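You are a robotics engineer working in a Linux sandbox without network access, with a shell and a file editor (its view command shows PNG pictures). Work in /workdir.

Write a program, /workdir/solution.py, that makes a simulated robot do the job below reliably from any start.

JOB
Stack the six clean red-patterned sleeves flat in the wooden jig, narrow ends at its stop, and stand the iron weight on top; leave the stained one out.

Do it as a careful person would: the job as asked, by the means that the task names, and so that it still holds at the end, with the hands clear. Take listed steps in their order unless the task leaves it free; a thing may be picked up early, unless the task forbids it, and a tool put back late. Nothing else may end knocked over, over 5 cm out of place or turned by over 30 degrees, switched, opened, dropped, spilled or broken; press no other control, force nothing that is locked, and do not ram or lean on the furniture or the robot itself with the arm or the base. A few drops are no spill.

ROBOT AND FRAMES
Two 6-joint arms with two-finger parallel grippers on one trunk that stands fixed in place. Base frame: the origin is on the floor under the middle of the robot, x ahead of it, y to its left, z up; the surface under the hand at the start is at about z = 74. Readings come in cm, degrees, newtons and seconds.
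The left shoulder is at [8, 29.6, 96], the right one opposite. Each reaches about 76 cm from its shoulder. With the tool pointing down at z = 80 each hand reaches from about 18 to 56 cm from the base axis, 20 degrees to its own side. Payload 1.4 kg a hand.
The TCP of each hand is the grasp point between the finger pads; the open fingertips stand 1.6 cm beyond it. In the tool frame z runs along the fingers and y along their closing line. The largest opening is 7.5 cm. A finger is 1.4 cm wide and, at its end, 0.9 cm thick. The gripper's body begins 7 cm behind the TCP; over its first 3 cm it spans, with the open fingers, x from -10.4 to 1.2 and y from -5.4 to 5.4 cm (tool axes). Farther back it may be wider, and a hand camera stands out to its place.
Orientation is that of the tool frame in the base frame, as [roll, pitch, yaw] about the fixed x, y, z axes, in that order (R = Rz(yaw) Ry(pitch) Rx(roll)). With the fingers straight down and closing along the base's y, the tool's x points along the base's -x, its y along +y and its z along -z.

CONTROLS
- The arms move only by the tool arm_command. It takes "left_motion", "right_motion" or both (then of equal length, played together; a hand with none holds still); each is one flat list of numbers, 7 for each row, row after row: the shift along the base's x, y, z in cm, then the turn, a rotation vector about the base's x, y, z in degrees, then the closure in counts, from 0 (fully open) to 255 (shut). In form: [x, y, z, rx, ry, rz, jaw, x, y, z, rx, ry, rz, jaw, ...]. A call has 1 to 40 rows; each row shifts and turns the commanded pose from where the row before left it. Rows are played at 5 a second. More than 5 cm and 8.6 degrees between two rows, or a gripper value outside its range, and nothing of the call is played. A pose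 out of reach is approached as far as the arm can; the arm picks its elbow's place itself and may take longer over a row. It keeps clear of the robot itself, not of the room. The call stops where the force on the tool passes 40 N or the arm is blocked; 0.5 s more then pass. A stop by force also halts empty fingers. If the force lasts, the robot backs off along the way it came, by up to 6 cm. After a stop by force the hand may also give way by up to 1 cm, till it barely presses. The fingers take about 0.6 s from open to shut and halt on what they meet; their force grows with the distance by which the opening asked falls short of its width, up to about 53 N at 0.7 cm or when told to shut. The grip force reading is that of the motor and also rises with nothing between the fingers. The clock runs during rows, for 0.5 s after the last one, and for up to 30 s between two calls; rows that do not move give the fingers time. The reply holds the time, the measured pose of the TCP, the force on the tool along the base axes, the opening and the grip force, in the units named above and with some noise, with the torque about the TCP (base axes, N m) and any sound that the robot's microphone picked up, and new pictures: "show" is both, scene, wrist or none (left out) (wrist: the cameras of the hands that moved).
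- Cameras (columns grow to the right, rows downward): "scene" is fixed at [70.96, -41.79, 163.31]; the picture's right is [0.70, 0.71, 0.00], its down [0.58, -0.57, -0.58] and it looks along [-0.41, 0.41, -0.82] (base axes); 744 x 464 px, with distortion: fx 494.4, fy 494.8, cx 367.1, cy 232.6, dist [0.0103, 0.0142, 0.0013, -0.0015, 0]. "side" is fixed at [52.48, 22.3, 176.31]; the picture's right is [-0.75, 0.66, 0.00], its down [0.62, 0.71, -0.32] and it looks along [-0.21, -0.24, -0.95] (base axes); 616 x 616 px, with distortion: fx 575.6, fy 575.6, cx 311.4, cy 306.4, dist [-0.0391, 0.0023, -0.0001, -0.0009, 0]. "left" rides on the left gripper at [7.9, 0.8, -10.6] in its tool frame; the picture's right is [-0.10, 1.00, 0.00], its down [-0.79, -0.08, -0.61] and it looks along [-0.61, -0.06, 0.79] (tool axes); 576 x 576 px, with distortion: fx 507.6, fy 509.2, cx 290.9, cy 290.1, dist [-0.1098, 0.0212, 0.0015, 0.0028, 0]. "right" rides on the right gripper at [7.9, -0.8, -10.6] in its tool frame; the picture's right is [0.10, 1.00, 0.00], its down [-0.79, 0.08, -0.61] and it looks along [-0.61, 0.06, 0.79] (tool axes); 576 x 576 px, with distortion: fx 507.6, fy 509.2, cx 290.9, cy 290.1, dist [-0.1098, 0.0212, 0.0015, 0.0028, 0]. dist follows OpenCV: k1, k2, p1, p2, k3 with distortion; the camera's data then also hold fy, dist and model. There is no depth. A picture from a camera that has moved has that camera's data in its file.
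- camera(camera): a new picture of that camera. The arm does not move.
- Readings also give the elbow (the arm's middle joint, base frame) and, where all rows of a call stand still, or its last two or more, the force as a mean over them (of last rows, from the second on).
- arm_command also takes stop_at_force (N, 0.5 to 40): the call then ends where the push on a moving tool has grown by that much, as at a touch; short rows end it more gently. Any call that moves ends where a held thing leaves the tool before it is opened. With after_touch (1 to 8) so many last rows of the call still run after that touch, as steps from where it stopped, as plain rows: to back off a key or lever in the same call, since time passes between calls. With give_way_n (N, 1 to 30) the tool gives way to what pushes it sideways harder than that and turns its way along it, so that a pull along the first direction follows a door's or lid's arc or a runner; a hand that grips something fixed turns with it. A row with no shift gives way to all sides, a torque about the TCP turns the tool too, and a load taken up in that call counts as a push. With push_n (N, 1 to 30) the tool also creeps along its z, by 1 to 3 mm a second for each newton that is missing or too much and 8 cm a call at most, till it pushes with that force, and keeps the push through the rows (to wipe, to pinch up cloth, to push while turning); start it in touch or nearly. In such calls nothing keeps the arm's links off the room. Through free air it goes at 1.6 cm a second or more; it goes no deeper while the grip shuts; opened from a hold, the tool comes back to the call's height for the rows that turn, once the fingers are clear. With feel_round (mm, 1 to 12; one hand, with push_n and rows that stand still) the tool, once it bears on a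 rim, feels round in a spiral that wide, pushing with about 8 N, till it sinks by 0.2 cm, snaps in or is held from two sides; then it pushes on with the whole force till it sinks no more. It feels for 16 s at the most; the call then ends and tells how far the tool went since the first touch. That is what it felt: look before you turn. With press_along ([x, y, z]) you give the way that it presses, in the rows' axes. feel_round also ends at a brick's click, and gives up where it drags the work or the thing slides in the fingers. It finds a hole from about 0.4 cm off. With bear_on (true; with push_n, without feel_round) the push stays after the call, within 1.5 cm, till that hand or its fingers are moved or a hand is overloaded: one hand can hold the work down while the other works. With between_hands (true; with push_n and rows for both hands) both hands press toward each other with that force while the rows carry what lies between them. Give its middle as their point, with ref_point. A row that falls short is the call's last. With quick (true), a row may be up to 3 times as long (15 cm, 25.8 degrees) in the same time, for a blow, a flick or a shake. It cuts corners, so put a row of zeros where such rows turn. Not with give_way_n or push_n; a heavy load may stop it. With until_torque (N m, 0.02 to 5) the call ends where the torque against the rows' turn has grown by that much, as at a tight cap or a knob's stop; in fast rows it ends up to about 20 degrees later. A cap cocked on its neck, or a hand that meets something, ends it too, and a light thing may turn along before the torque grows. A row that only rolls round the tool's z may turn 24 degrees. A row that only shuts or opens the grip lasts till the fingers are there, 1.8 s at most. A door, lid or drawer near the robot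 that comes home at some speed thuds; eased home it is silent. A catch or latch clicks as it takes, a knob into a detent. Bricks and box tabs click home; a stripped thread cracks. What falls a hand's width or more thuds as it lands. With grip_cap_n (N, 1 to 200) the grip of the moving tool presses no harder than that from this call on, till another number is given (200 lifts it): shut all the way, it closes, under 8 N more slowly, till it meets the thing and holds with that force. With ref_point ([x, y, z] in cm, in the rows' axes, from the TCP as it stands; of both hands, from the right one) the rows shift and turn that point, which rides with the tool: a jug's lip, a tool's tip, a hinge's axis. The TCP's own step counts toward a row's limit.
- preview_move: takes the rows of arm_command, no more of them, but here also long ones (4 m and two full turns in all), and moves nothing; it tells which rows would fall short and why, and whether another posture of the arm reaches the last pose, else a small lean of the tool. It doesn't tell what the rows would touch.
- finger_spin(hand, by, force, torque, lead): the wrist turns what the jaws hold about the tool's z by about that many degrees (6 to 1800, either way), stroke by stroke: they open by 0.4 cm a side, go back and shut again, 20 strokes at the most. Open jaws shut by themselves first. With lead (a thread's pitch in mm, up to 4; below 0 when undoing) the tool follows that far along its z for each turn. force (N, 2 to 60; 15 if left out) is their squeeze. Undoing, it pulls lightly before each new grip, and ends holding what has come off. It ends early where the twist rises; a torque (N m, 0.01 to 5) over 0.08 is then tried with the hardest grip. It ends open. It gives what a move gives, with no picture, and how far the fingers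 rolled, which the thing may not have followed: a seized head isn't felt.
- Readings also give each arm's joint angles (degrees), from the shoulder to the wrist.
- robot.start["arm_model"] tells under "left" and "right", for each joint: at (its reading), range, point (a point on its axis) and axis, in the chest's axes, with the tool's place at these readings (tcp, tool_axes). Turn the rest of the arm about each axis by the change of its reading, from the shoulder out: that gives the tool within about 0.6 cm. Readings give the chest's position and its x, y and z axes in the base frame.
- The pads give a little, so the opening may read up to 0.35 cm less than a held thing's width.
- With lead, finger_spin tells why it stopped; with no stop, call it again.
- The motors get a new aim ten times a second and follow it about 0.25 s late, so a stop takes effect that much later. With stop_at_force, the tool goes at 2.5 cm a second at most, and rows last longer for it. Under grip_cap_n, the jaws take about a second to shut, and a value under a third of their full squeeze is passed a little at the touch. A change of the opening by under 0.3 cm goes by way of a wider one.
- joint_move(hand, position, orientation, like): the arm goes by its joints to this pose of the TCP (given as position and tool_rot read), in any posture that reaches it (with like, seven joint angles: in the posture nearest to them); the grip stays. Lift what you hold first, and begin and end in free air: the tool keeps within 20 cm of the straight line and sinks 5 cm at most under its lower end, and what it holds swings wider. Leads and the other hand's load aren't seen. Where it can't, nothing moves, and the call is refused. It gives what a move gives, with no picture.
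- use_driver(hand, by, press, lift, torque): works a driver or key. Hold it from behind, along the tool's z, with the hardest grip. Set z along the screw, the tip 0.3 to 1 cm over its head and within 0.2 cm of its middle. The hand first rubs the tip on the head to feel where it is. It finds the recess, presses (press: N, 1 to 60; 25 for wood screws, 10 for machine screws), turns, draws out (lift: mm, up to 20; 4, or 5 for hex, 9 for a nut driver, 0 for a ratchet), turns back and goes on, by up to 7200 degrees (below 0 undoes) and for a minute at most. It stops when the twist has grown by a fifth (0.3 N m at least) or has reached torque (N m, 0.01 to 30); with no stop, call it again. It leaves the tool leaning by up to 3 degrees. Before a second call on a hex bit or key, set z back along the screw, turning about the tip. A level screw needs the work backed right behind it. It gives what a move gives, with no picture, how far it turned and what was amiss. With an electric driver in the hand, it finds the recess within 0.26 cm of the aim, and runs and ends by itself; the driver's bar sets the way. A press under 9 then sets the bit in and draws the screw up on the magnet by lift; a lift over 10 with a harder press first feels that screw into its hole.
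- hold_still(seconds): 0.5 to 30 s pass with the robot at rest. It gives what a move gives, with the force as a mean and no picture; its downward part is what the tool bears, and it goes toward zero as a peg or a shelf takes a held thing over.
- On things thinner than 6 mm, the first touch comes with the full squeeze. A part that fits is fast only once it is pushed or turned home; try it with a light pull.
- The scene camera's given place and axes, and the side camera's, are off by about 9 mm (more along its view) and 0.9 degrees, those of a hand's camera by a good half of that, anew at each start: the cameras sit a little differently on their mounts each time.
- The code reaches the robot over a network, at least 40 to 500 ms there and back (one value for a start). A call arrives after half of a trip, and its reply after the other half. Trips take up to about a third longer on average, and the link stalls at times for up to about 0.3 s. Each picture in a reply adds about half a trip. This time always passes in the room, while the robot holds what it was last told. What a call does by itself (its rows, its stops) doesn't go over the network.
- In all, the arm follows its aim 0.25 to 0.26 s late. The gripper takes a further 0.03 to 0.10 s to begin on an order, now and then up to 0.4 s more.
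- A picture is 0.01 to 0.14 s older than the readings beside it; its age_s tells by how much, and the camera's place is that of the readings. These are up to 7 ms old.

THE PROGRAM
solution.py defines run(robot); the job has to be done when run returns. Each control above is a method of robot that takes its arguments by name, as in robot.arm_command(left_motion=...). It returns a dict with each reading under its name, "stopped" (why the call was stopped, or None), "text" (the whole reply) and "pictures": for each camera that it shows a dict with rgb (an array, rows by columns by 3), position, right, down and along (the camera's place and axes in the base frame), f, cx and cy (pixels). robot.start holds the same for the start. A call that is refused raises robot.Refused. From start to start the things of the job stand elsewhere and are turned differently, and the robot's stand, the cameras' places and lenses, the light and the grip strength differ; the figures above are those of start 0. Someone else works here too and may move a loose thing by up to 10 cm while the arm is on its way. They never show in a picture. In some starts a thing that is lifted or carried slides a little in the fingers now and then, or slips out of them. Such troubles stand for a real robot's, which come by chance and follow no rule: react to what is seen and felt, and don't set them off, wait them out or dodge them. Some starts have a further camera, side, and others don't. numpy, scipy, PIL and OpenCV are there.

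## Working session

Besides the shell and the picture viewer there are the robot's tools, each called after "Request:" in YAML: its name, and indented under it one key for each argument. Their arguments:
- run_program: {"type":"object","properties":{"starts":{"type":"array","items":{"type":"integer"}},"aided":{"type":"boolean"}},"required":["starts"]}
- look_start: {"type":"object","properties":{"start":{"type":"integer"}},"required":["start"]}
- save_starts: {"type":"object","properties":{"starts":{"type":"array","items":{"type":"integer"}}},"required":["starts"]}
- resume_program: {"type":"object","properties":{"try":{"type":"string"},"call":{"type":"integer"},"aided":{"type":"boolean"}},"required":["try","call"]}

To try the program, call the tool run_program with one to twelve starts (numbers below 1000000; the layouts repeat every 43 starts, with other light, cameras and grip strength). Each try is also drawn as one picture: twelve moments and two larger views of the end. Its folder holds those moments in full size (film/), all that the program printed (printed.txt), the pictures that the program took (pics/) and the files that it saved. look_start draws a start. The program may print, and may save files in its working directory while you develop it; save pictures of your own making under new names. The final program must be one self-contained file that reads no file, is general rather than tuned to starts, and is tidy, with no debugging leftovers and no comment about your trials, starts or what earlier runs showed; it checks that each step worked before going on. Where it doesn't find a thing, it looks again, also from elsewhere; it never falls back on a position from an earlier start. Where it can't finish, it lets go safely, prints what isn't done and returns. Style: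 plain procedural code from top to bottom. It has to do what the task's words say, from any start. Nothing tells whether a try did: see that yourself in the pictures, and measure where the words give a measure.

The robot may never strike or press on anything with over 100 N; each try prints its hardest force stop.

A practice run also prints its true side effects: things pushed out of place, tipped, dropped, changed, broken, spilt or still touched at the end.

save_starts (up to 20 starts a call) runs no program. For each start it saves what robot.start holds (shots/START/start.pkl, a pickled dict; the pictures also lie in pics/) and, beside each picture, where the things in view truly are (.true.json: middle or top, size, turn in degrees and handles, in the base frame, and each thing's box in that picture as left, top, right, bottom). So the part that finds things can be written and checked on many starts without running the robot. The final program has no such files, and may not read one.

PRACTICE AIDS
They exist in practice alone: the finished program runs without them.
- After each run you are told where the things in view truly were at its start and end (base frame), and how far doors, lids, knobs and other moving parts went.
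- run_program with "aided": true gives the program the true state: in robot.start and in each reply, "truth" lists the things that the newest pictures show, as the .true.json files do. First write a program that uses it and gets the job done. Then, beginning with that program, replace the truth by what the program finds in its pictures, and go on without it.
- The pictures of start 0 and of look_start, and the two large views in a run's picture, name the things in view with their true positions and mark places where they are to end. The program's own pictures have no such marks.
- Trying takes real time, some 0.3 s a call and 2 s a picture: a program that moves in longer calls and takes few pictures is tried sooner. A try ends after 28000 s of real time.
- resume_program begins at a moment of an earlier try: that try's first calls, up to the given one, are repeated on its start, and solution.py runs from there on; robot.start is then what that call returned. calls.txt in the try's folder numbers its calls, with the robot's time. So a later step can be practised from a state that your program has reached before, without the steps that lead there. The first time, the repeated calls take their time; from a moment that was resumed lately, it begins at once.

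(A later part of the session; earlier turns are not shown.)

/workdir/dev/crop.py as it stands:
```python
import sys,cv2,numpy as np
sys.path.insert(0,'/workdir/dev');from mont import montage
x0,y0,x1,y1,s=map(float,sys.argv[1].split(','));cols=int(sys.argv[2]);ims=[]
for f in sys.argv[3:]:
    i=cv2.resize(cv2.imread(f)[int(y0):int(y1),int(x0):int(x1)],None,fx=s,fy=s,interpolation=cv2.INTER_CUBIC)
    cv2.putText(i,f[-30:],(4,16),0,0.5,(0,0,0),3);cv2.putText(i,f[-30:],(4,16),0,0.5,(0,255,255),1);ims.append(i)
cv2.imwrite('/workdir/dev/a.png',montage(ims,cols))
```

```bash
cd /workdir/runs/026_start1; head -24 printed.txt | cut -c1-130; cd pics; python3 /workdir/dev/crop.py 130,240,290,420,1.9 6 $(ls *side.png | tail -n +2)
```

```text
table [14.28 -5.74 -1.06] [-0.8 -2.   7.1]
 slid [15.33 -3.77  0.22] [-7.2 -3.6  4.3] [-0.05  0.22 -0.6 ]
 gap 0.14 [15.71 -2.61  1.05]
      0 red-p nend [29.75 -5.   74.75] yaw 8.4 z [74.7, 74.8, 78.0, 76.7] 78.0 w 12.0
[16.65 -0.29 12.82]
     [[2.6, -2.0, 7.6], [27.5, -3.2, 12.0], [27.9, 6.8, 5.5], [2.7, 2.4, 4.2]] 88.4
[15.79 -0.75  8.59]
     [[1.5, 1.4, 0.3], [1.6, -3.0, 3.8], [27.0, -2.9, 8.4], [27.0, 7.4, 2.3]] 84.0
[16.36 -2.41  5.65]
     [[1.0, -0.8, 4.2], [27.6, -4.2, 6.2], [28.0, 7.1, 2.4], [1.1, 4.5, 2.4]] 81.2
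[15.67 -3.63  2.36]
     [[0.3, -1.0, 2.8], [26.7, -6.0, 1.5], [27.4, 5.8, 0.2], [0.7, 4.6, 2.4]] 78.0
      0 red-p nend [ 30.7  -17.85  77.05] yaw -4.4 z [76.5, 75.2, 75.3, 77.6] 77.6 w 12.0
      1 red-p nend [30.3  4.4 75. ] yaw -2.1 z [75.0, 75.0, 75.1, 75.0] 75.1 w 12.0
table [15.07 -5.56 -1.  ] [ 0.  -0.4  3.3]
 slid [15.25 -3.51  0.14] [-6.5 -2.3  2.8] [ 0.12  0.07 -0.3 ]
 gap 0.15 [15.47 -2.62  1.04]
      1 red-p nend [30.5   5.3  75.05] yaw -4.0 z [75.1, 79.4, 79.6, 75.0] 79.6 w 12.1
[20.09 -2.59 13.02]
     [[0.2, -1.0, 1.5], [26.6, -6.2, 0.2], [27.6, 5.7, 0.3], [0.8, 4.5, 2.6]] 77.6
     [[5.9, -1.6, 8.5], [31.0, -5.0, 10.3], [31.4, 6.7, 7.7], [6.2, 3.7, 6.7]] 88.4
[18.81 -2.61  7.62]
     [[0.2, -1.0, 1.5], [26.6, -6.2, 0.2], [27.6, 5.7, 0.3], [0.8, 4.5, 2.6]] 77.6
     [[4.4, 4.1, 2.5], [4.3, -1.2, 3.9], [29.7, -5.0, 4.5], [30.0, 6.7, 1.9]] 82.9
```

View /workdir/dev/a.png

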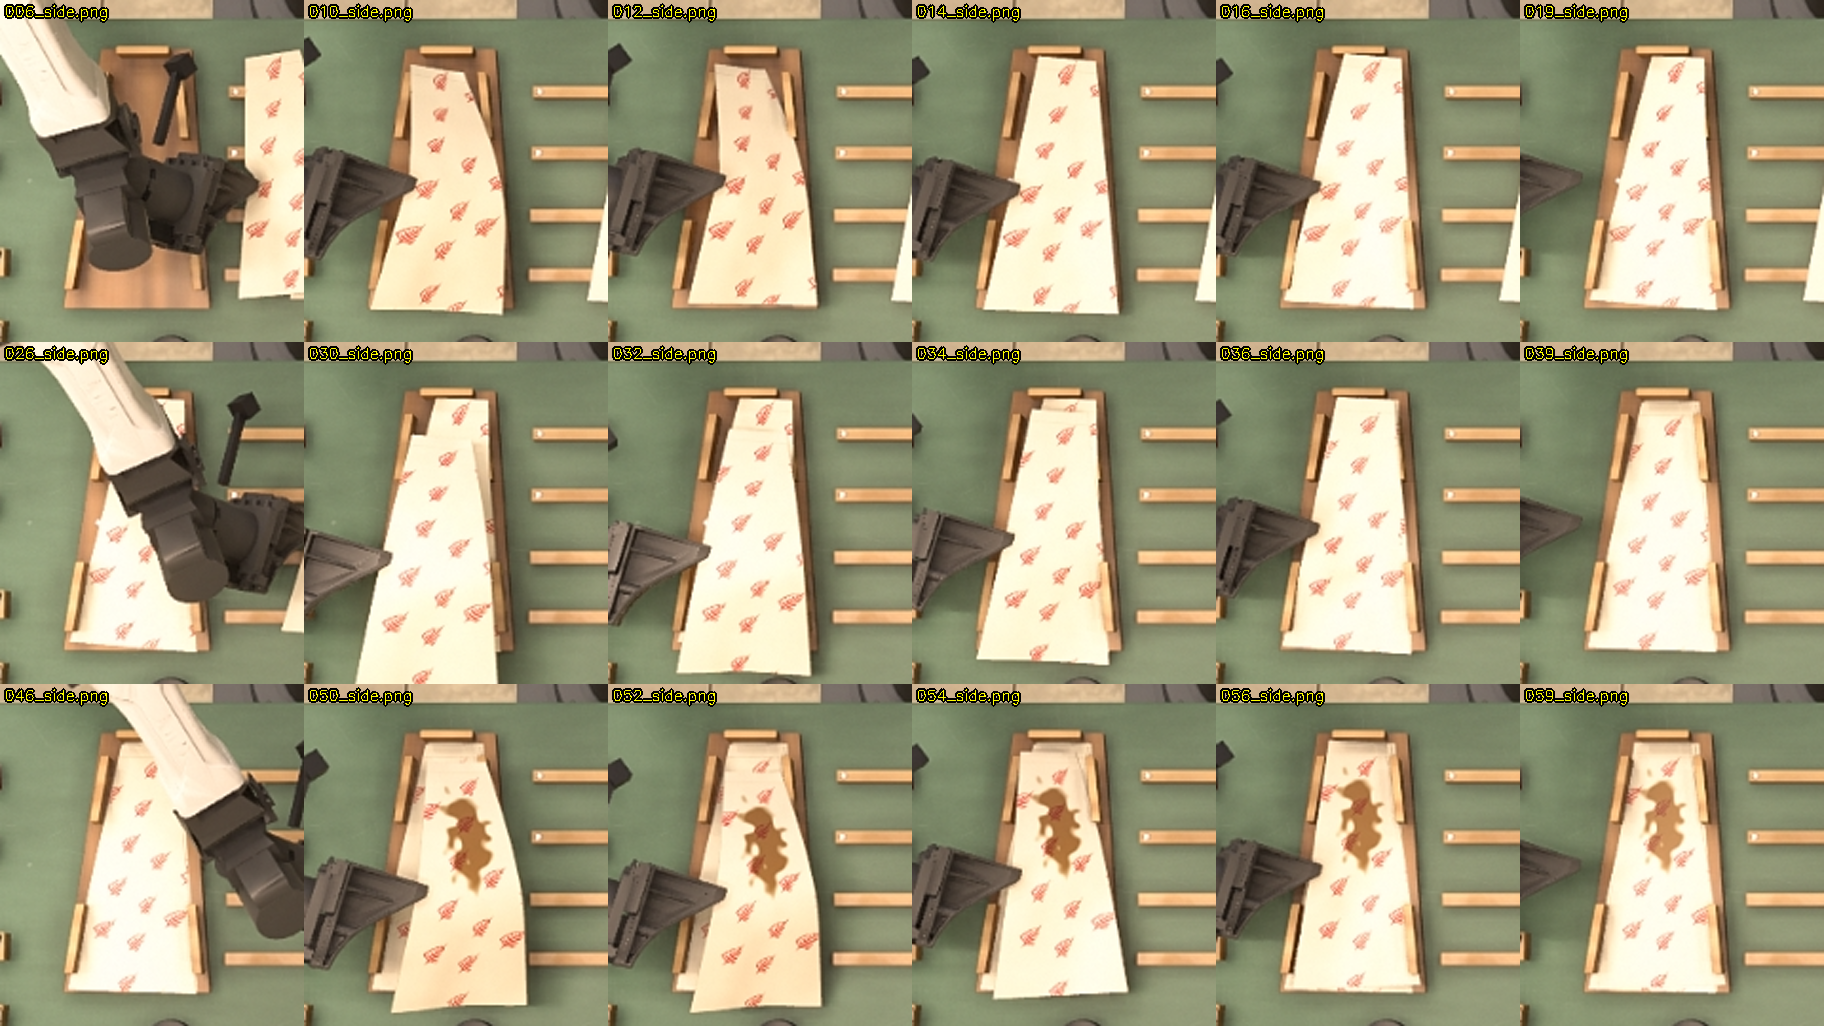

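```bash
cd /workdir; echo ------; cat dev/motion.py; echo ------; cat dev/core.py
```

```text
------
from core import *
JOINTS = [0, 1, 3, 4, 5, 6]
PLAY = np.array([0.3, 1.45, 1.15, 0.75, 0.85, 0.55])
VERB=[1]

def rotvec(axes):
    return Rotation.from_matrix(axes).as_rotvec(degrees=True)

def spin(vector):
    return Rotation.from_rotvec(vector, degrees=True).as_matrix()

def forward(arm, q):
    """Pose of the TCP at these joint angles, and how it changes with each of them."""
    model, axes, shift, joints = arm["model"], np.eye(3), arm["chest"], []
    for angle, j in zip(q, JOINTS):
        point, axis = axes @ model["point"][j] + shift, axes @ model["axis"][j]
        joints.append((point, axis))
        step = spin(axis * (angle - model["at"][j]))
        axes, shift = step @ axes, step @ (shift - point) + point
    tcp = axes @ model["tcp"] + shift
    points, lines = np.array(joints).transpose(1, 0, 2)
    return tcp, axes @ np.transpose(model["tool_axes"]), np.vstack([np.radians(np.cross(lines, tcp - points).T), lines.T])

def inverse(arm, place, axes, q):
    """Joint angles for a pose, starting from q, and what is left of the distance to it."""
    low, high = np.array(arm["model"]["range"])[JOINTS].T
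    for _ in range(25):
        tcp, now, jacobian = forward(arm, q)
        error = np.r_[place - tcp, rotvec(axes @ now.T)]
        if np.abs(error).max() < 0.005:
            break
        step = np.linalg.solve(jacobian.T @ jacobian + 1e-4 * np.eye(6), jacobian.T @ error)
        q = np.clip(q + step / max(1, np.abs(step).max() / 20), low, high)
    return q, np.abs(error).max()

def read(arm, reply):
    name = arm["name"]
    arm["place"], arm["axes"] = np.array(reply[name + "_position"], float), turn(*reply[name + "_tool_rot"])
    arm["q"] = inverse(arm, arm["place"], arm["axes"], np.array(reply[name + "_joint angles"], float)[JOINTS])[0]
    arm["gap"], arm["force"] = reply[name + "_finger_gap"], np.array(reply[name + "_force"], float)
    arm["reply"]=reply

def new_arm(robot, name):
    start = robot.start
    arm = {"name": name, "model": start["arm_model"][name], "chest": np.array(start["chest position"], float),
           "opening": 7.5, "lead": np.array([-PLAY, PLAY])}
    read(arm, start)
    arm["aim"] = arm["place"], arm["axes"]
    arm["mount"] = find_mount(start["pictures"][name], arm["place"], arm["axes"], arm["gap"])[0]
    return arm

def move(robot, arm, poses, opening=None, step=2.5, rest=2, free=True, **options):
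    """Take the TCP through the poses on straight lines, aiming each joint past its goal by its friction."""
    arm["opening"] = arm["opening"] if opening is None else opening
    counts = 255 * (1 - arm["opening"] / 7.5)
    q, (aim, aim_axes) = arm["q"], arm["aim"]
    lead = np.clip(inverse(arm, aim, aim_axes, q)[0] - q, *arm["lead"])
    place, axes, rows, way, anchor = arm["place"], arm["axes"], [], np.zeros(6), q
    for goal, goal_axes in poses:
        swing = rotvec(goal_axes @ axes.T)
        n = int(max(np.linalg.norm(goal - place) / step, np.linalg.norm(swing) / (2 * step))) + 1
        for s in np.arange(1, n + 1) / n:
            q = inverse(arm, place + s * (goal - place), spin(s * swing) @ axes, q)[0]
            moving = np.abs(q - anchor) > 0.08
            way, anchor = np.where(moving, np.sign(q - anchor), way), np.where(moving, q, anchor)
            lead = np.where(way > 0, arm["lead"][1], np.where(way < 0, arm["lead"][0], 0.6 * lead + 0.4 * arm["lead"].mean(0)))
            target, target_axes, _ = forward(arm, q + lead)
            row = np.r_[target - aim, rotvec(target_axes @ aim_axes.T)]
            parts = int(max(np.linalg.norm(row[:3]) / 4.9, np.linalg.norm(row[3:]) / 8.4)) + 1
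            rows += [[*(row / parts), counts]] * parts
            aim, aim_axes = target, target_axes
        place, axes = goal, goal_axes
    rows += [[0, 0, 0, 0, 0, 0, counts]] * rest
    before = arm["q"]
    for k in range(0, len(rows), 40):
        reply = robot.arm_command(**{arm["name"] + "_motion": np.ravel(rows[k:k + 40]).tolist()}, **(options if k + 40 >= len(rows) else {}))
        if reply["stopped"]:
            break
    read(arm, reply)
    arm["aim"] = (arm["place"], arm["axes"]) if reply["stopped"] else (aim, aim_axes)
    if free and rest and not reply["stopped"]:
        lag = inverse(arm, aim, aim_axes, arm["q"])[0] - arm["q"]
        for j in np.flatnonzero((way * (arm["q"] - before) > 0.15)):
            side = int(way[j] > 0)
            change = lag[j] - arm["lead"][side, j]
            arm["lead"][side, j] += 0.8 * change
            arm["lead"][1 - side, j] += 0.15 * change
    if len(poses) and VERB[0]: print('  mv t %.1f'%reply['t'],'err',arm['place']-poses[-1][0],rotvec(arm['axes']@poses[-1][1].T),'F',arm['force'],'gap',arm['gap'],reply['stopped'] or '',flush=True)
    return reply
------
import itertools
import cv2
import numpy as np
from scipy.ndimage import gaussian_filter1d, map_coordinates
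from scipy.optimize import least_squares
from scipy.spatial.transform import Rotation
np.set_printoptions(precision=2,suppress=True,linewidth=170)
DOWN = np.diag([-1.0, 1.0, -1.0])
LENGTH, NARROW, WIDE = 27.5, 3.15, 6.95

def turn(x=0.0, y=0.0, z=0.0):
    return Rotation.from_euler("xyz", [x, y, z], degrees=True).as_matrix()

def camera_axes(pic):
    return np.array([pic["right"], pic["down"], pic["along"]], float).T

def project(pic, points):
    c = (np.asarray(points, float) - pic["position"]) @ camera_axes(pic)
    depth = np.maximum(c[..., 2], 0.5)
    x, y = np.clip(c[..., 0] / depth, -1.5, 1.5), np.clip(c[..., 1] / depth, -1.5, 1.5)
    k1, k2, p1, p2, k3 = pic.get("dist", np.zeros(5))
    r = x * x + y * y
    gain = 1 + r * (k1 + r * (k2 + r * k3))
    u = x * gain + 2 * p1 * x * y + p2 * (r + 2 * x * x)
    v = y * gain + 2 * p2 * x * y + p1 * (r + 2 * y * y)
    return np.stack([pic["cx"] + pic["f"] * u, pic["cy"] + pic.get("fy", pic["f"]) * v], -1)

def sample(image, uv):
    return map_coordinates(image, [uv[..., 1], uv[..., 0]], order=1, mode="nearest")

def in_view(pic, uv, margin=4):
    h, w = pic["rgb"].shape[:2]
    return (uv[..., 0] > margin) & (uv[..., 0] < w - margin) & (uv[..., 1] > margin) & (uv[..., 1] < h - margin)

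def edge(a, b, inward, n):
    """n points on the line a-b, each with the direction toward the thing's inside."""
    s = ((np.arange(n) + 0.5) / n)[:, None]
    return np.c_[np.array(a) * (1 - s) + np.array(b) * s, np.tile(inward, (n, 1))]

def pixels(pic, model, place, axes):
    points = model[:, :3] @ axes.T + place
    along = model[:, 3:6] @ axes.T
    uv = project(pic, points)
    return uv, project(pic, points + 0.02 * along) - uv

def unit(v):
    return v / np.maximum(np.linalg.norm(v, axis=-1, keepdims=True), 1e-9)

def line(a, b, n):
    s = ((np.arange(n) + 0.5) / n)[:, None]
    a, b = np.array(a, float), np.array(b, float)
    return np.c_[a * (1 - s) + b * s, np.tile(unit(b - a), (n, 1))]

def normals(pic, model, place, axes):
    """Pixels of the model's points and the picture normals on the inner side (left of the line, seen from above)."""
    uv, t = pixels(pic, model, place, axes)
    t = unit(t)
    return uv, np.c_[t[:, 1], -t[:, 0]]

def finger_model(gap):
    parts = []
    for s in (-1, 1):
        y = gap / 2
        chain = [(-0.55, y + 0.06, 1.36), (0.6, y + 0.06, 1.5), (0.6, y + 0.37, 1.5), (0.6, y + 0.68, -0.35)]
        chain = [(a, s * b, c) for a, b, c in chain][::-s]
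        parts += [line(a, b, n) for a, b, n in zip(chain, chain[1:], (8, 5, 8))]
    return np.vstack(parts)

def profile(image, uv, normal, reach):
    t = np.arange(-reach, reach + 0.1, 0.5)
    return t, sample(image, uv[:, None] + t[None, :, None] * normal[:, None])

def peak(t, evidence):
    k = np.clip(evidence.argmax(1), 1, len(t) - 2)
    a, b, c = (evidence[np.arange(len(k)), k + j] for j in (-1, 0, 1))
    return t[k] + 0.5 * np.clip((a - c) / (2 * (a - 2 * b + c) - 1e-9), -1, 1), b

def find_mount(pic, tcp, axes, gap):
    """Shift of the hand camera on its mount (tool axes), from where the fingertips show."""
    value = np.log(cv2.GaussianBlur(pic["rgb"].astype(np.float32), (0, 0), 0.8).max(2) + 10)
    model = finger_model(gap)
    uv, n = normals(pic, model, tcp, axes)
    shifts = np.array(list(itertools.product(range(-56, 57, 2), repeat=2)), float)
    for half in np.split(np.arange(len(model)), 2):
        at = uv[half] + shifts[:, None]
        inner, outer = sample(value, at + 2.5 * n[half]), sample(value, at - 2.5 * n[half])
        score = np.clip(outer - inner, -0.5, 0.5).mean(1) - 0.5 * inner.std(1)
        uv[half] += shifts[score.argmax()]
    seen = lambda m: project(pic, (model[:, :3] - m) @ axes.T + tcp)
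    mount = least_squares(lambda m: (seen(m) - uv).ravel(), np.zeros(3)).x
    for reach in (5, 3):
        uv = seen(mount)
        t, values = profile(np.exp(value), uv, n, reach)
        offset, _ = peak(t, -gaussian_filter1d(values, 1.5, axis=1, order=1))
        fit = least_squares(lambda m: ((seen(m) - uv) * n).sum(1) - offset, mount, loss="soft_l1", f_scale=0.5)
        mount = fit.x
    return mount, np.mean(np.abs(fit.fun) < 1.5)

def sleeve_model():
    w = lambda x: NARROW + (WIDE - NARROW) * x / LENGTH
    return np.vstack([line((0, NARROW, 0), (0, -NARROW, 0), 16),
                      line((0, -NARROW, 0), (3, -w(3), 0), 8), line((3, w(3), 0), (0, NARROW, 0), 8),
                      line((3, -w(3), 0), (LENGTH, -WIDE, 0), 28), line((LENGTH, WIDE, 0), (3, w(3), 0), 28),
                      line((LENGTH, -WIDE, 0), (LENGTH, WIDE, 0), 14)])
SLEEVE = sleeve_model()

def paper_maps(pic):
    rgb = pic["rgb"].astype(np.float32)
    light = np.log(rgb[..., 1] + rgb[..., 2] + 20)
    red = np.log(rgb[..., 0] + 10)
    return light, red

def paper_evidence(maps, uv, normal, reach, blur=1.5):
    light, red = maps
    t, a = profile(light, uv, normal, reach + 4)
    _, b = profile(red, uv, normal, reach + 4)
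    step = np.minimum(gaussian_filter1d(a, blur, axis=1, order=1), 4 * gaussian_filter1d(b, blur, axis=1, order=1)) * blur / 0.1
    ridge = (gaussian_filter1d(b, 6, axis=1) - gaussian_filter1d(b, blur, axis=1)) / 0.04
    leaf = np.abs(gaussian_filter1d(a - b, 6, axis=1) - gaussian_filter1d(a - b, blur, axis=1)) / 0.04
    flat = np.abs(gaussian_filter1d(a, 4, axis=1, order=1)) / 0.006
    seam = 0.7 * np.tanh(np.maximum(ridge - leaf - flat, 0))
    return t[8:-8], np.maximum(np.tanh(np.maximum(step, 0)), seam)[:, 8:-8]

def pose_of(guess, x):
    place, axes = guess
    return place + x[:3], Rotation.from_rotvec(x[3:], degrees=True).as_matrix() @ axes

def refine(pic, model, evidence, guess, x, sigma, reaches=(8, 5, 3, 2)):
    for reach in reaches:
        uv, n = normals(pic, model, *pose_of(guess, x))
        t, e = evidence(uv, n, reach)
        offset, strength = peak(t, e * (1 - 0.3 * (t / reach) ** 2))
        ok = in_view(pic, uv) & (strength > 0.25)
        def residual(x):
            place, axes = pose_of(guess, x)
            moved = project(pic, model[ok, :3] @ axes.T + place) - uv[ok]
            return np.r_[(moved * n[ok]).sum(1) - offset[ok], 0.7 * x / sigma]
        fit = least_squares(residual, x, loss="cauchy", f_scale=0.25 * reach + 0.2, max_nfev=12)
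        x = fit.x
    good = np.zeros(len(model), bool)
    good[ok] = np.abs(fit.fun[:-6]) < 1.5
    return x, good

def slopes(image, blur):
    smooth = cv2.GaussianBlur(image, (0, 0), blur)
    return np.dstack([cv2.Sobel(smooth, cv2.CV_32F, 1, 0), cv2.Sobel(smooth, cv2.CV_32F, 0, 1)]) * (blur / 8)

def search(pic, model, slope, guess, x, grids):
    """The best of a grid of pose changes, by how many of the model's points fall on edges that face the right way."""
    _, n = normals(pic, model, *pose_of(guess, x))
    tries = np.array(list(itertools.product(*grids)), float) + x
    axes = Rotation.from_rotvec(tries[:, 3:], degrees=True).as_matrix() @ guess[1]
    uv = project(pic, model[:, :3] @ axes.transpose(0, 2, 1) + (guess[0] + tries[:, :3])[:, None])
    ok = in_view(pic, uv)
    at = (uv.round() * ok[..., None]).astype(int)
    g = slope[at[..., 1], at[..., 0]]
    across = np.abs(g[..., 0] * n[:, 1] - g[..., 1] * n[:, 0])
    score = np.tanh(np.maximum((g * n).sum(-1) - across, 0) / 0.15) * ok
    return tries[score.sum(1).argmax()]

def span(half, step):
    k = int(round(half / step))
    return np.arange(-k, k + 1) * step

def locate_sleeve(pic, guess, r=2.6):
    maps = paper_maps(pic)
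    evidence = lambda uv, n, reach: paper_evidence(maps, uv, n, reach)
    slope = slopes(maps[1], 3.0)
    near = SLEEVE[:32]
    x = search(pic, near, slope, guess, np.zeros(6), [span(r, .2), span(r, .2), span(.8, .8), [0], [0], span(4, 4)])
    x = search(pic, SLEEVE, slope, guess, x, [span(.2, .2), span(.2, .2), span(.4, .4), [0], span(6, 1), span(5, 1)])
    x, good = refine(pic, SLEEVE, evidence, guess, x, np.array([2, 2, 1, 3, 3, 5.0]), (12, 8, 5, 3, 2))
    return pose_of(guess, x), good
```

```bash
cd /workdir; cat dev/x.py; echo ------; cat solution.py; echo ------; cat dev/cam.py; ls runs; ls shots/1 shots/1/pics
```

```text
import sys; sys.path.insert(0,'/workdir/dev')
from lib import sleeves,nend,frame,which,eul
from motion import *
def tr(robot,idx=(0,1)):
    S=sleeves(robot.camera(camera='side'))
    for i,t in enumerate(S):
        if i in idx:
            a,y=frame(t);print('     ',i,t['name'][:5],'nend',a,'yaw %.1f'%y,'z',[c[2] for c in t['corners']],t['top_z'],'w %.1f'%max(sorted([np.linalg.norm(np.subtract(t['corners'][k],t['corners'][k-1])) for k in range(4)])[:2]))
    return S
def wp(A):
    p=dict(A['reply']['pictures'][A['name']]);p['position']=np.array(p['position'])+A['axes']@A['mount'];return p
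def look(A,g,r=2.6):
    g,good=locate_sleeve(wp(A),g,r);print('look',g[0],eul(g[1]),round(good[:32].mean(),2),round(good.mean(),2))
    return g[0],turn(z=eul(g[1])[2])
------
import sys; sys.path.insert(0,'/workdir/dev')
from x import *
V={0:[(16.5,0,13,62),(16.3,-1,9,62),(16,-2.3,5.5,62),(15.5,-3.6,2.3,62)],
   1:[(20,-2.5,13,80),(19,-2.8,8,80),(17,-3.2,5,72),(15.5,-3.6,2.3,62)],
   2:[(19,1,13,70),(18.5,-.5,9,70),(17,-2.5,5.5,66),(15.5,-3.6,2.3,62)]}
def run(robot):
    A=new_arm(robot,'right');VERB[0]=0
    S=sleeves(robot.start);p0=nend(S[0])+[-1.1,-1.0,.8]
    J=p0+[0.8,-15.6,0]
    for k in (0,1,2):
        p=p0.copy();p[1]=S[k]['centre'][1]+.15-1
        P=lambda x,y,z,R=np.eye(3),g=0,p=p:(p+np.array([x,y,z])-R@DOWN@np.array([0,-g/2,1.6]),R@DOWN)
        tip=lambda g,p=p:A['place']+A['axes']@np.array([0,-g/2,1.6])-p
        R=turn(x=43 if k==0 else 47,z=-14);g=2.6;x=14.9
        move(robot,A,[P(x-4,-9,9,R,g),P(x,-5.6,1.5,R,g)],g)
        move(robot,A,[P(x,-5.6,-1.3,R,g)],step=1,free=False)
        z=tip(g)[2];print('table',tip(g),A['force'])
        move(robot,A,[P(x+.3,-3.6,z,R,g)],step=.6,free=False,show='wrist');print(' slid',tip(g)-[0,0,z],A['force'],rotvec(A['axes']@(R@DOWN).T))
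        move(robot,A,[],0,rest=4,show='wrist');print(' gap',A['gap'],tip(0)-[0,0,z]);tr(robot,(k,))
        t=tip(0)
        if A['gap']<.05: return
        move(robot,A,[P(t[0],t[1],3,R),P(t[0],t[1]-2,10,R),P(t[0],t[1]-5,14,R)],rest=0)
        for x,y,z,phi in V[k]:
            R2=turn(x=phi,z=-14)
            move(robot,A,[P(x,y,z,R2,p=J)],step=1.5,rest=1,show='both');print(tip(0,J))
            for s in tr(robot,()):
                c=np.array(s['corners'])
                if c[:,2].max()>75.6 or z<3 and c[0,1]<-10: print('    ',(c-[30.2,-19.65,75]).round(1).tolist(),s['top_z'])
        move(robot,A,[],2,rest=3,show='wrist')
        move(robot,A,[P(15.5,-6.5,2.3,R2,p=J),P(15.5,-7.5,6,R2,p=J)],step=1.2,show='wrist');S=tr(robot,range(k+2))
------
import numpy as np,cv2,pickle,json,glob
def K(p): return np.array([[p['f'],0,p['cx']],[0,p.get('fy',p['f']),p['cy']],[0,0,1.]])
def Rc(p):
    M=np.array([p['right'],p['down'],p['along']],float).T
    u,_,v=np.linalg.svd(M); return u@v
def proj(p,X):
    X=np.asarray(X,float).reshape(-1,3)
    c=(X-np.array(p['position']))@Rc(p)
    return cv2.projectPoints(c,np.zeros(3),np.zeros(3),K(p),np.array(p.get('dist',[0]*5),float))[0].reshape(-1,2)
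def rays(p,uv):
    n=cv2.undistortPointsIter(np.asarray(uv,float).reshape(-1,1,2),K(p),np.array(p.get('dist',[0]*5),float),None,None,(3,30,1e-9)).reshape(-1,2)
    return np.c_[n,np.ones(len(n))]@Rc(p).T
def onz(p,uv,z):
    d=rays(p,uv);o=np.array(p['position'])
    return o+d*((z-o[2])/d[:,2])[:,None]
def ortho(p,x0,x1,y0,y1,z,s):
    # up = +x, left = +y
    xs=x1-(np.arange(int((x1-x0)*s))+.5)/s; ys=y1-(np.arange(int((y1-y0)*s))+.5)/s
    X,Y=np.meshgrid(xs,ys,indexing='ij')
    uv=proj(p,np.c_[X.ravel(),Y.ravel(),np.full(X.size,z)]).reshape(*X.shape,2).astype(np.float32)
    return cv2.remap(p['rgb'],uv[...,0],uv[...,1],cv2.INTER_CUBIC)
def load(s): return pickle.load(open(f'/workdir/shots/{s}/start.pkl','rb'))
def truth(s):
    th={}
    for f in glob.glob(f'/workdir/shots/{s}/pics/*.true.json'):
        for t in json.load(open(f))['things']: th[(t['name'],tuple(t['centre']))]=t
    return list(th.values())
def loadpic(f):
    p=json.load(open(f.replace('.png','.json')));p['rgb']=cv2.imread(f)[...,::-1].copy();return p
003_start0
004_start0
005_start0
006_start0
007_start1
008_start1
009_start1
010_start1
011_start1
011_start11
011_start7
012_start1
012_start7
013_start1
014_start1
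015_start1
016_start1
017_start1
018_start1
019_start1
020_start1
021_start1
022_start1
023_start1
024_start1
025_start1
026_start1
shots/1:
pics
start.pkl

shots/1/pics:
000_left.json
000_left.png
000_left.true.json
000_right.json
000_right.png
000_right.true.json
000_scene.json
000_scene.png
000_scene.true.json
000_side.json
000_side.png
000_side.true.json
```

```bash
cd /workdir; cat dev/lib.py; cat dev/mont.py; python3 dev/mont.py dev/a.png 3 620 shots/1/pics/000_scene.png shots/2/pics/000_scene.png shots/5/pics/000_scene.png shots/13/pics/000_scene.png shots/15/pics/000_scene.png shots/0/pics/000_scene.png; cat shots/1/pics/000_scene.true.json | head -c 2500; cat shots/1/pics/000_scene.json
```

```text
import numpy as np,cv2,pickle,json
from scipy.spatial.transform import Rotation as Rot
np.set_printoptions(precision=2,suppress=True,linewidth=160)
LOG=[]
R0=np.diag([-1.,1,-1])
def rot(ax,deg): return Rot.from_euler(ax,deg,degrees=True).as_matrix()
class H:
    def __init__(s,robot,hand,jaw=0):
        s.r=robot;s.h=hand;s.last=robot.start;s.jaw=jaw;s.n=0
    def pos(s): return np.array(s.last[s.h+'_position'],float)
    def R(s): return rot('xyz',s.last[s.h+'_tool_rot'])
    def rows(s,d,rv,jaw=None,step=3.,astep=6.,n=None):
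        if jaw is None: jaw=s.jaw
        if n is None: n=int(max(1,np.ceil(np.linalg.norm(d)/step),np.ceil(np.linalg.norm(rv)/astep)))
        return [float(v) for _ in range(n) for v in (*(np.array(d)/n),*(np.array(rv)/n),jaw)]
    def cmd(s,rows,**k):
        s.jaw=rows[-1]
        s.last=s.r.arm_command(**{s.h+'_motion':rows},**k);LOG.append((s.h,rows,k,{a:b for a,b in s.last.items() if a not in('truth','pictures')}));return s.last
    def rel(s,d,rv=(0,0,0),jaw=None,step=3.,n=None,still=0,**k):
        r=s.rows(d,rv,jaw,step,n=n); r+=[0,0,0,0,0,0,r[-1]]*still
        return s.cmd(r,**k)
    def go(s,p,R=None,jaw=None,it=2,step=3.,**k):
        for i in range(it):
            rv=np.zeros(3) if R is None else Rot.from_matrix(R@s.R().T).as_rotvec(degrees=True)
            s.rel(np.array(p)-s.pos(),rv,jaw,step,**(k if i==it-1 else {}))
        return s.last
    def pr(s,tag=''):
        l=s.last;h=s.h
        print(tag,'t',l['t'],'p',l[h+'_position'],'r',l[h+'_tool_rot'],'F',l[h+'_force'],'gap',l[h+'_finger_gap'],'gf',l[h+'_grip_force'],'stop',l['stopped'],flush=True)
    def preview(s,p,R):
        rv=Rot.from_matrix(R@s.R().T).as_rotvec(degrees=True)
        return s.r.preview_move(**{s.h+'_motion':[float(v) for v in (*(np.array(p)-s.pos()),*rv,s.jaw)]})
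def sleeves(rep):
    d={}
    for t in rep.get('truth',[]):
        if 'sleeve' in t['name']: d[tuple(t['centre'])]=t
    return sorted(d.values(),key=lambda t:t['centre'][1])
def prs(rep,idx=None):
    for i,t in enumerate(sleeves(rep)):
        if idx is None or i in idx: print('   ',t['name'][:5],t['centre'],t.get('corners'),t.get('top_z'))
def settle(L,p,R=None,tol=.12,n=8,**k):
    for i in range(n):
        e=np.array(p)-L.pos()
        rv=np.zeros(3) if R is None else Rot.from_matrix(R@L.R().T).as_rotvec(degrees=True)
        if np.linalg.norm(e)<tol and np.linalg.norm(rv)<1: break
        g=1 if i==0 else .7
        L.rel(e*g,rv*g,step=1.5,still=1)
    print('settle',i,e,rv)

import sys; sys.path.insert(0,'/workdir/dev')
import core
def which(robot):
    import glob
    p=np.array(robot.start['pictures']['scene']['position']);best=None
    for s in range(30):
        q=json.load(open(glob.glob(f'/workdir/shots/{s}/pics/*_scene.json')[0]))['position']
        d=np.linalg.norm(p-q)
        if best is None or d<best[0]: best=(d,s)
    return best[1]
def mount(robot,h):
    st=robot.start
    return core.find_mount(st['pictures'][h],np.array(st[h+'_position']),core.turn(*st[h+'_tool_rot']),st[h+'_finger_gap'])[0]
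def wpic(L):
    L.last=L.r.camera(camera=L.h) if L.h not in L.last.get('pictures',{}) else L.last
    p=dict(L.last['pictures'][L.h]);p['position']=np.array(p['position'])+L.R()@L.m
    return p
def eul(A): return Rot.from_matrix(A).as_euler('xyz',degrees=True)
def jaw(gap): return float(np.clip(255*(1-gap/7.5),0,255))
def nend(t):
    c=np.array(t['corners']);return (c[0]+c[1])/2
def look(L,guess,r=2.6):
    L.rel((0,0,0),n=1,show='wrist')
    g,good=core.locate_sleeve(wpic(L),guess,r)
    print('look',g[0],eul(g[1]),round(good[:32].mean(),2),round(good.mean(),2))
    return g
def aim(L,guess,off,Rt=np.eye(3),n=3):
    "servo the TCP to off (sleeve frame), tool Rt@R0"
    g=guess
    for i in range(n):
        Y=rot('z',eul(g[1])[2])
        settle(L,g[0]+Y@np.array(off),Y@Rt@R0,tol=.5 if i==0 else .12)
        g=look(L,g,2.6 if i==0 else .8)
        if i and np.linalg.norm(g[0]+Y@np.array(off)-L.pos())<.2: break
    return g
def shot(L,tag,idx=(0,1)):
    L.rel((0,0,0),n=1,show='both');L.pr(tag)
    try: r=L.r.camera(camera='side')
    except Exception: r=L.last
    prs(r,idx)
def frame(t):
    c=np.array(t['corners']);e=[np.linalg.norm(c[i]-c[(i+1)%4]) for i in range(4)];k=int(np.argmin(e))
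    a=(c[k]+c[(k+1)%4])/2;b=(c[(k+2)%4]+c[(k+3)%4])/2
    return a,np.degrees(np.arctan2(*(b-a)[1::-1]))
def tr(L,idx=(0,1),cam='side',tag=''):
    r=L.r.camera(camera=cam)
    for i,t in enumerate(sleeves(r)):
        if i in idx:
            a,y=frame(t);print('   ',tag,i,t['name'][:5],'nend',a,'yaw %.1f'%y,'z',[c[2] for c in t['corners']],t['top_z'])
    return sleeves(r)

def dump(robot): pickle.dump(({a:b for a,b in robot.start.items() if a not in('truth','pictures')},LOG),open('log.pkl','wb'))
import sys,cv2,numpy as np,os
def montage(ims,cols,w=None):
    if w: ims=[cv2.resize(i,(w,int(i.shape[0]*w/i.shape[1])),interpolation=cv2.INTER_AREA if w<i.shape[1] else cv2.INTER_CUBIC) for i in ims]
    H=max(i.shape[0] for i in ims);W=max(i.shape[1] for i in ims)
    rows=(len(ims)+cols-1)//cols
    M=np.zeros((rows*H,cols*W,3),np.uint8)
    for k,i in enumerate(ims): M[k//cols*H:k//cols*H+i.shape[0],k%cols*W:k%cols*W+i.shape[1]]=i
    return M
if __name__=='__main__':
    out=sys.argv[1];cols=int(sys.argv[2]);w=int(sys.argv[3])
    ims=[]
    for f in sys.argv[4:]:
        i=cv2.imread(f)
        if i is None: continue
        cv2.putText(i,f[-34:],(4,16),0,0.55,(0,0,0),3);cv2.putText(i,f[-34:],(4,16),0,0.55,(0,255,255),1)
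        ims.append(i)
    cv2.imwrite(out,montage(ims,cols,w))
{"time_s": 0.0, "things": [{"name": "red-patterned sleeve", "centre": [43.4, 39.2, 75.0], "corners": [[29.7, 41.8, 75.0], [29.7, 36.2, 75.0], [56.6, 33.3, 75.0], [56.4, 45.3, 75.0]], "top_z": 75.1, "box": [433, 135, 552, 183]}, {"name": "red-patterned sleeve", "centre": [43.7, 31.9, 75.0], "corners": [[30.0, 34.8, 75.0], [30.0, 29.2, 75.0], [56.7, 25.7, 75.0], [56.9, 37.7, 75.1]], "top_z": 75.1, "box": [421, 151, 543, 201]}, {"name": "red-patterned sleeve", "centre": [44.0, 25.1, 75.0], "corners": [[30.3, 27.8, 75.0], [30.3, 22.2, 75.0], [57.1, 19.1, 75.0], [57.1, 31.1, 75.1]], "top_z": 75.1, "box": [407, 167, 533, 241]}, {"name": "red-patterned sleeve", "centre": [43.4, 17.9, 75.0], "corners": [[29.7, 20.8, 75.0], [29.7, 15.2, 75.0], [56.5, 11.8, 75.0], [56.5, 23.8, 75.1]], "top_z": 75.1, "box": [390, 183, 519, 239]}, {"name": "red-patterned sleeve", "centre": [44.0, 3.9, 75.0], "corners": [[30.3, 6.8, 75.0], [30.3, 1.2, 75.0], [57.1, -2.1, 75.0], [57.1, 9.9, 75.1]], "top_z": 75.1, "box": [357, 220, 496, 313]}, {"name": "red-patterned sleeve", "centre": [43.4, -3.2, 75.0], "corners": [[29.7, -0.2, 75.0], [29.7, -5.8, 75.0], [56.4, -9.3, 75.0], [56.6, 2.7, 75.1]], "top_z": 75.1, "box": [336, 240, 479, 340]}, {"name": "round iron weight", "centre": [63.7, -15.8, 76.3], "size": [6.2, 6.2, 4.6], "yaw": -60.0, "tilt": 0, "foot_top_z": [74.0, 78.6], "box": [450, 367, 487, 404]}, {"name": "red locking key", "centre": [33.5, -37.0, 75.0], "size": [1.4, 3.0, 2.0], "yaw": -83.0, "tilt": 0, "foot_top_z": [74.0, 76.0], "box": [242, 382, 263, 401]}, {"name": "steel printing frame", "centre": [36.0, -54.5, 74.9], "size": [20.6, 10.6, 1.8], "yaw": -90.0, "tilt": 0, "foot_top_z": [74.0, 75.8], "box": [167, 418, 260, 468]},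 {"name": "red locking key", "centre": [41.5, -37.0, 75.0], "size": [1.4, 3.0, 2.0], "yaw": -98.0, "tilt": 0, "foot_top_z": [74.0, 76.0], "box": [281, 407, 299, 428]}, {"name": "stained red-patterned sleeve", "centre": [43.7, 11.1, 75.0], "corners": [[30.0, 13.8, 75.0], [30.0, 8.2, 75.0], [56.9, 5.3, 75.0], [56.7, 17.3, 75.1]], "top_z": 75.1, "box": [374, 201, 508, 263]}, {"name": "spit picture block", "centre": [52.8, -41.5, 75.2], "size": [5.5, 3.0, 2.3], "yaw": -2.0, "tilt": 0, "foot_top_z": [74.0, 76.3], "box": [317, 462, 328, 468]}, {"name": "letter r block", "centre": [52.8, -48.0, 75.2], "size": [1.7, 3.0, 2.3], "yaw": -96.0, "tilt": 0, "foot_top_z": [74.0, 76.3]}, {"name": "letter a block", "centre": [52.8, -35.0, 75.2], "size": [2.0, 3.0, 2.3],{"position": [69.58, -56.68, 157.92], "right": [0.8292, 0.559, 0.0], "down": [0.4229, -0.6273, -0.6539], "along": [-0.3655, 0.5422, -0.7566], "f": 504.6, "cx": 367.1, "cy": 232.6, "fy": 505.0, "dist": [0.0103, 0.0142, 0.0013, -0.0015, 0], "model": "radial", "age_s": 0.124}
```

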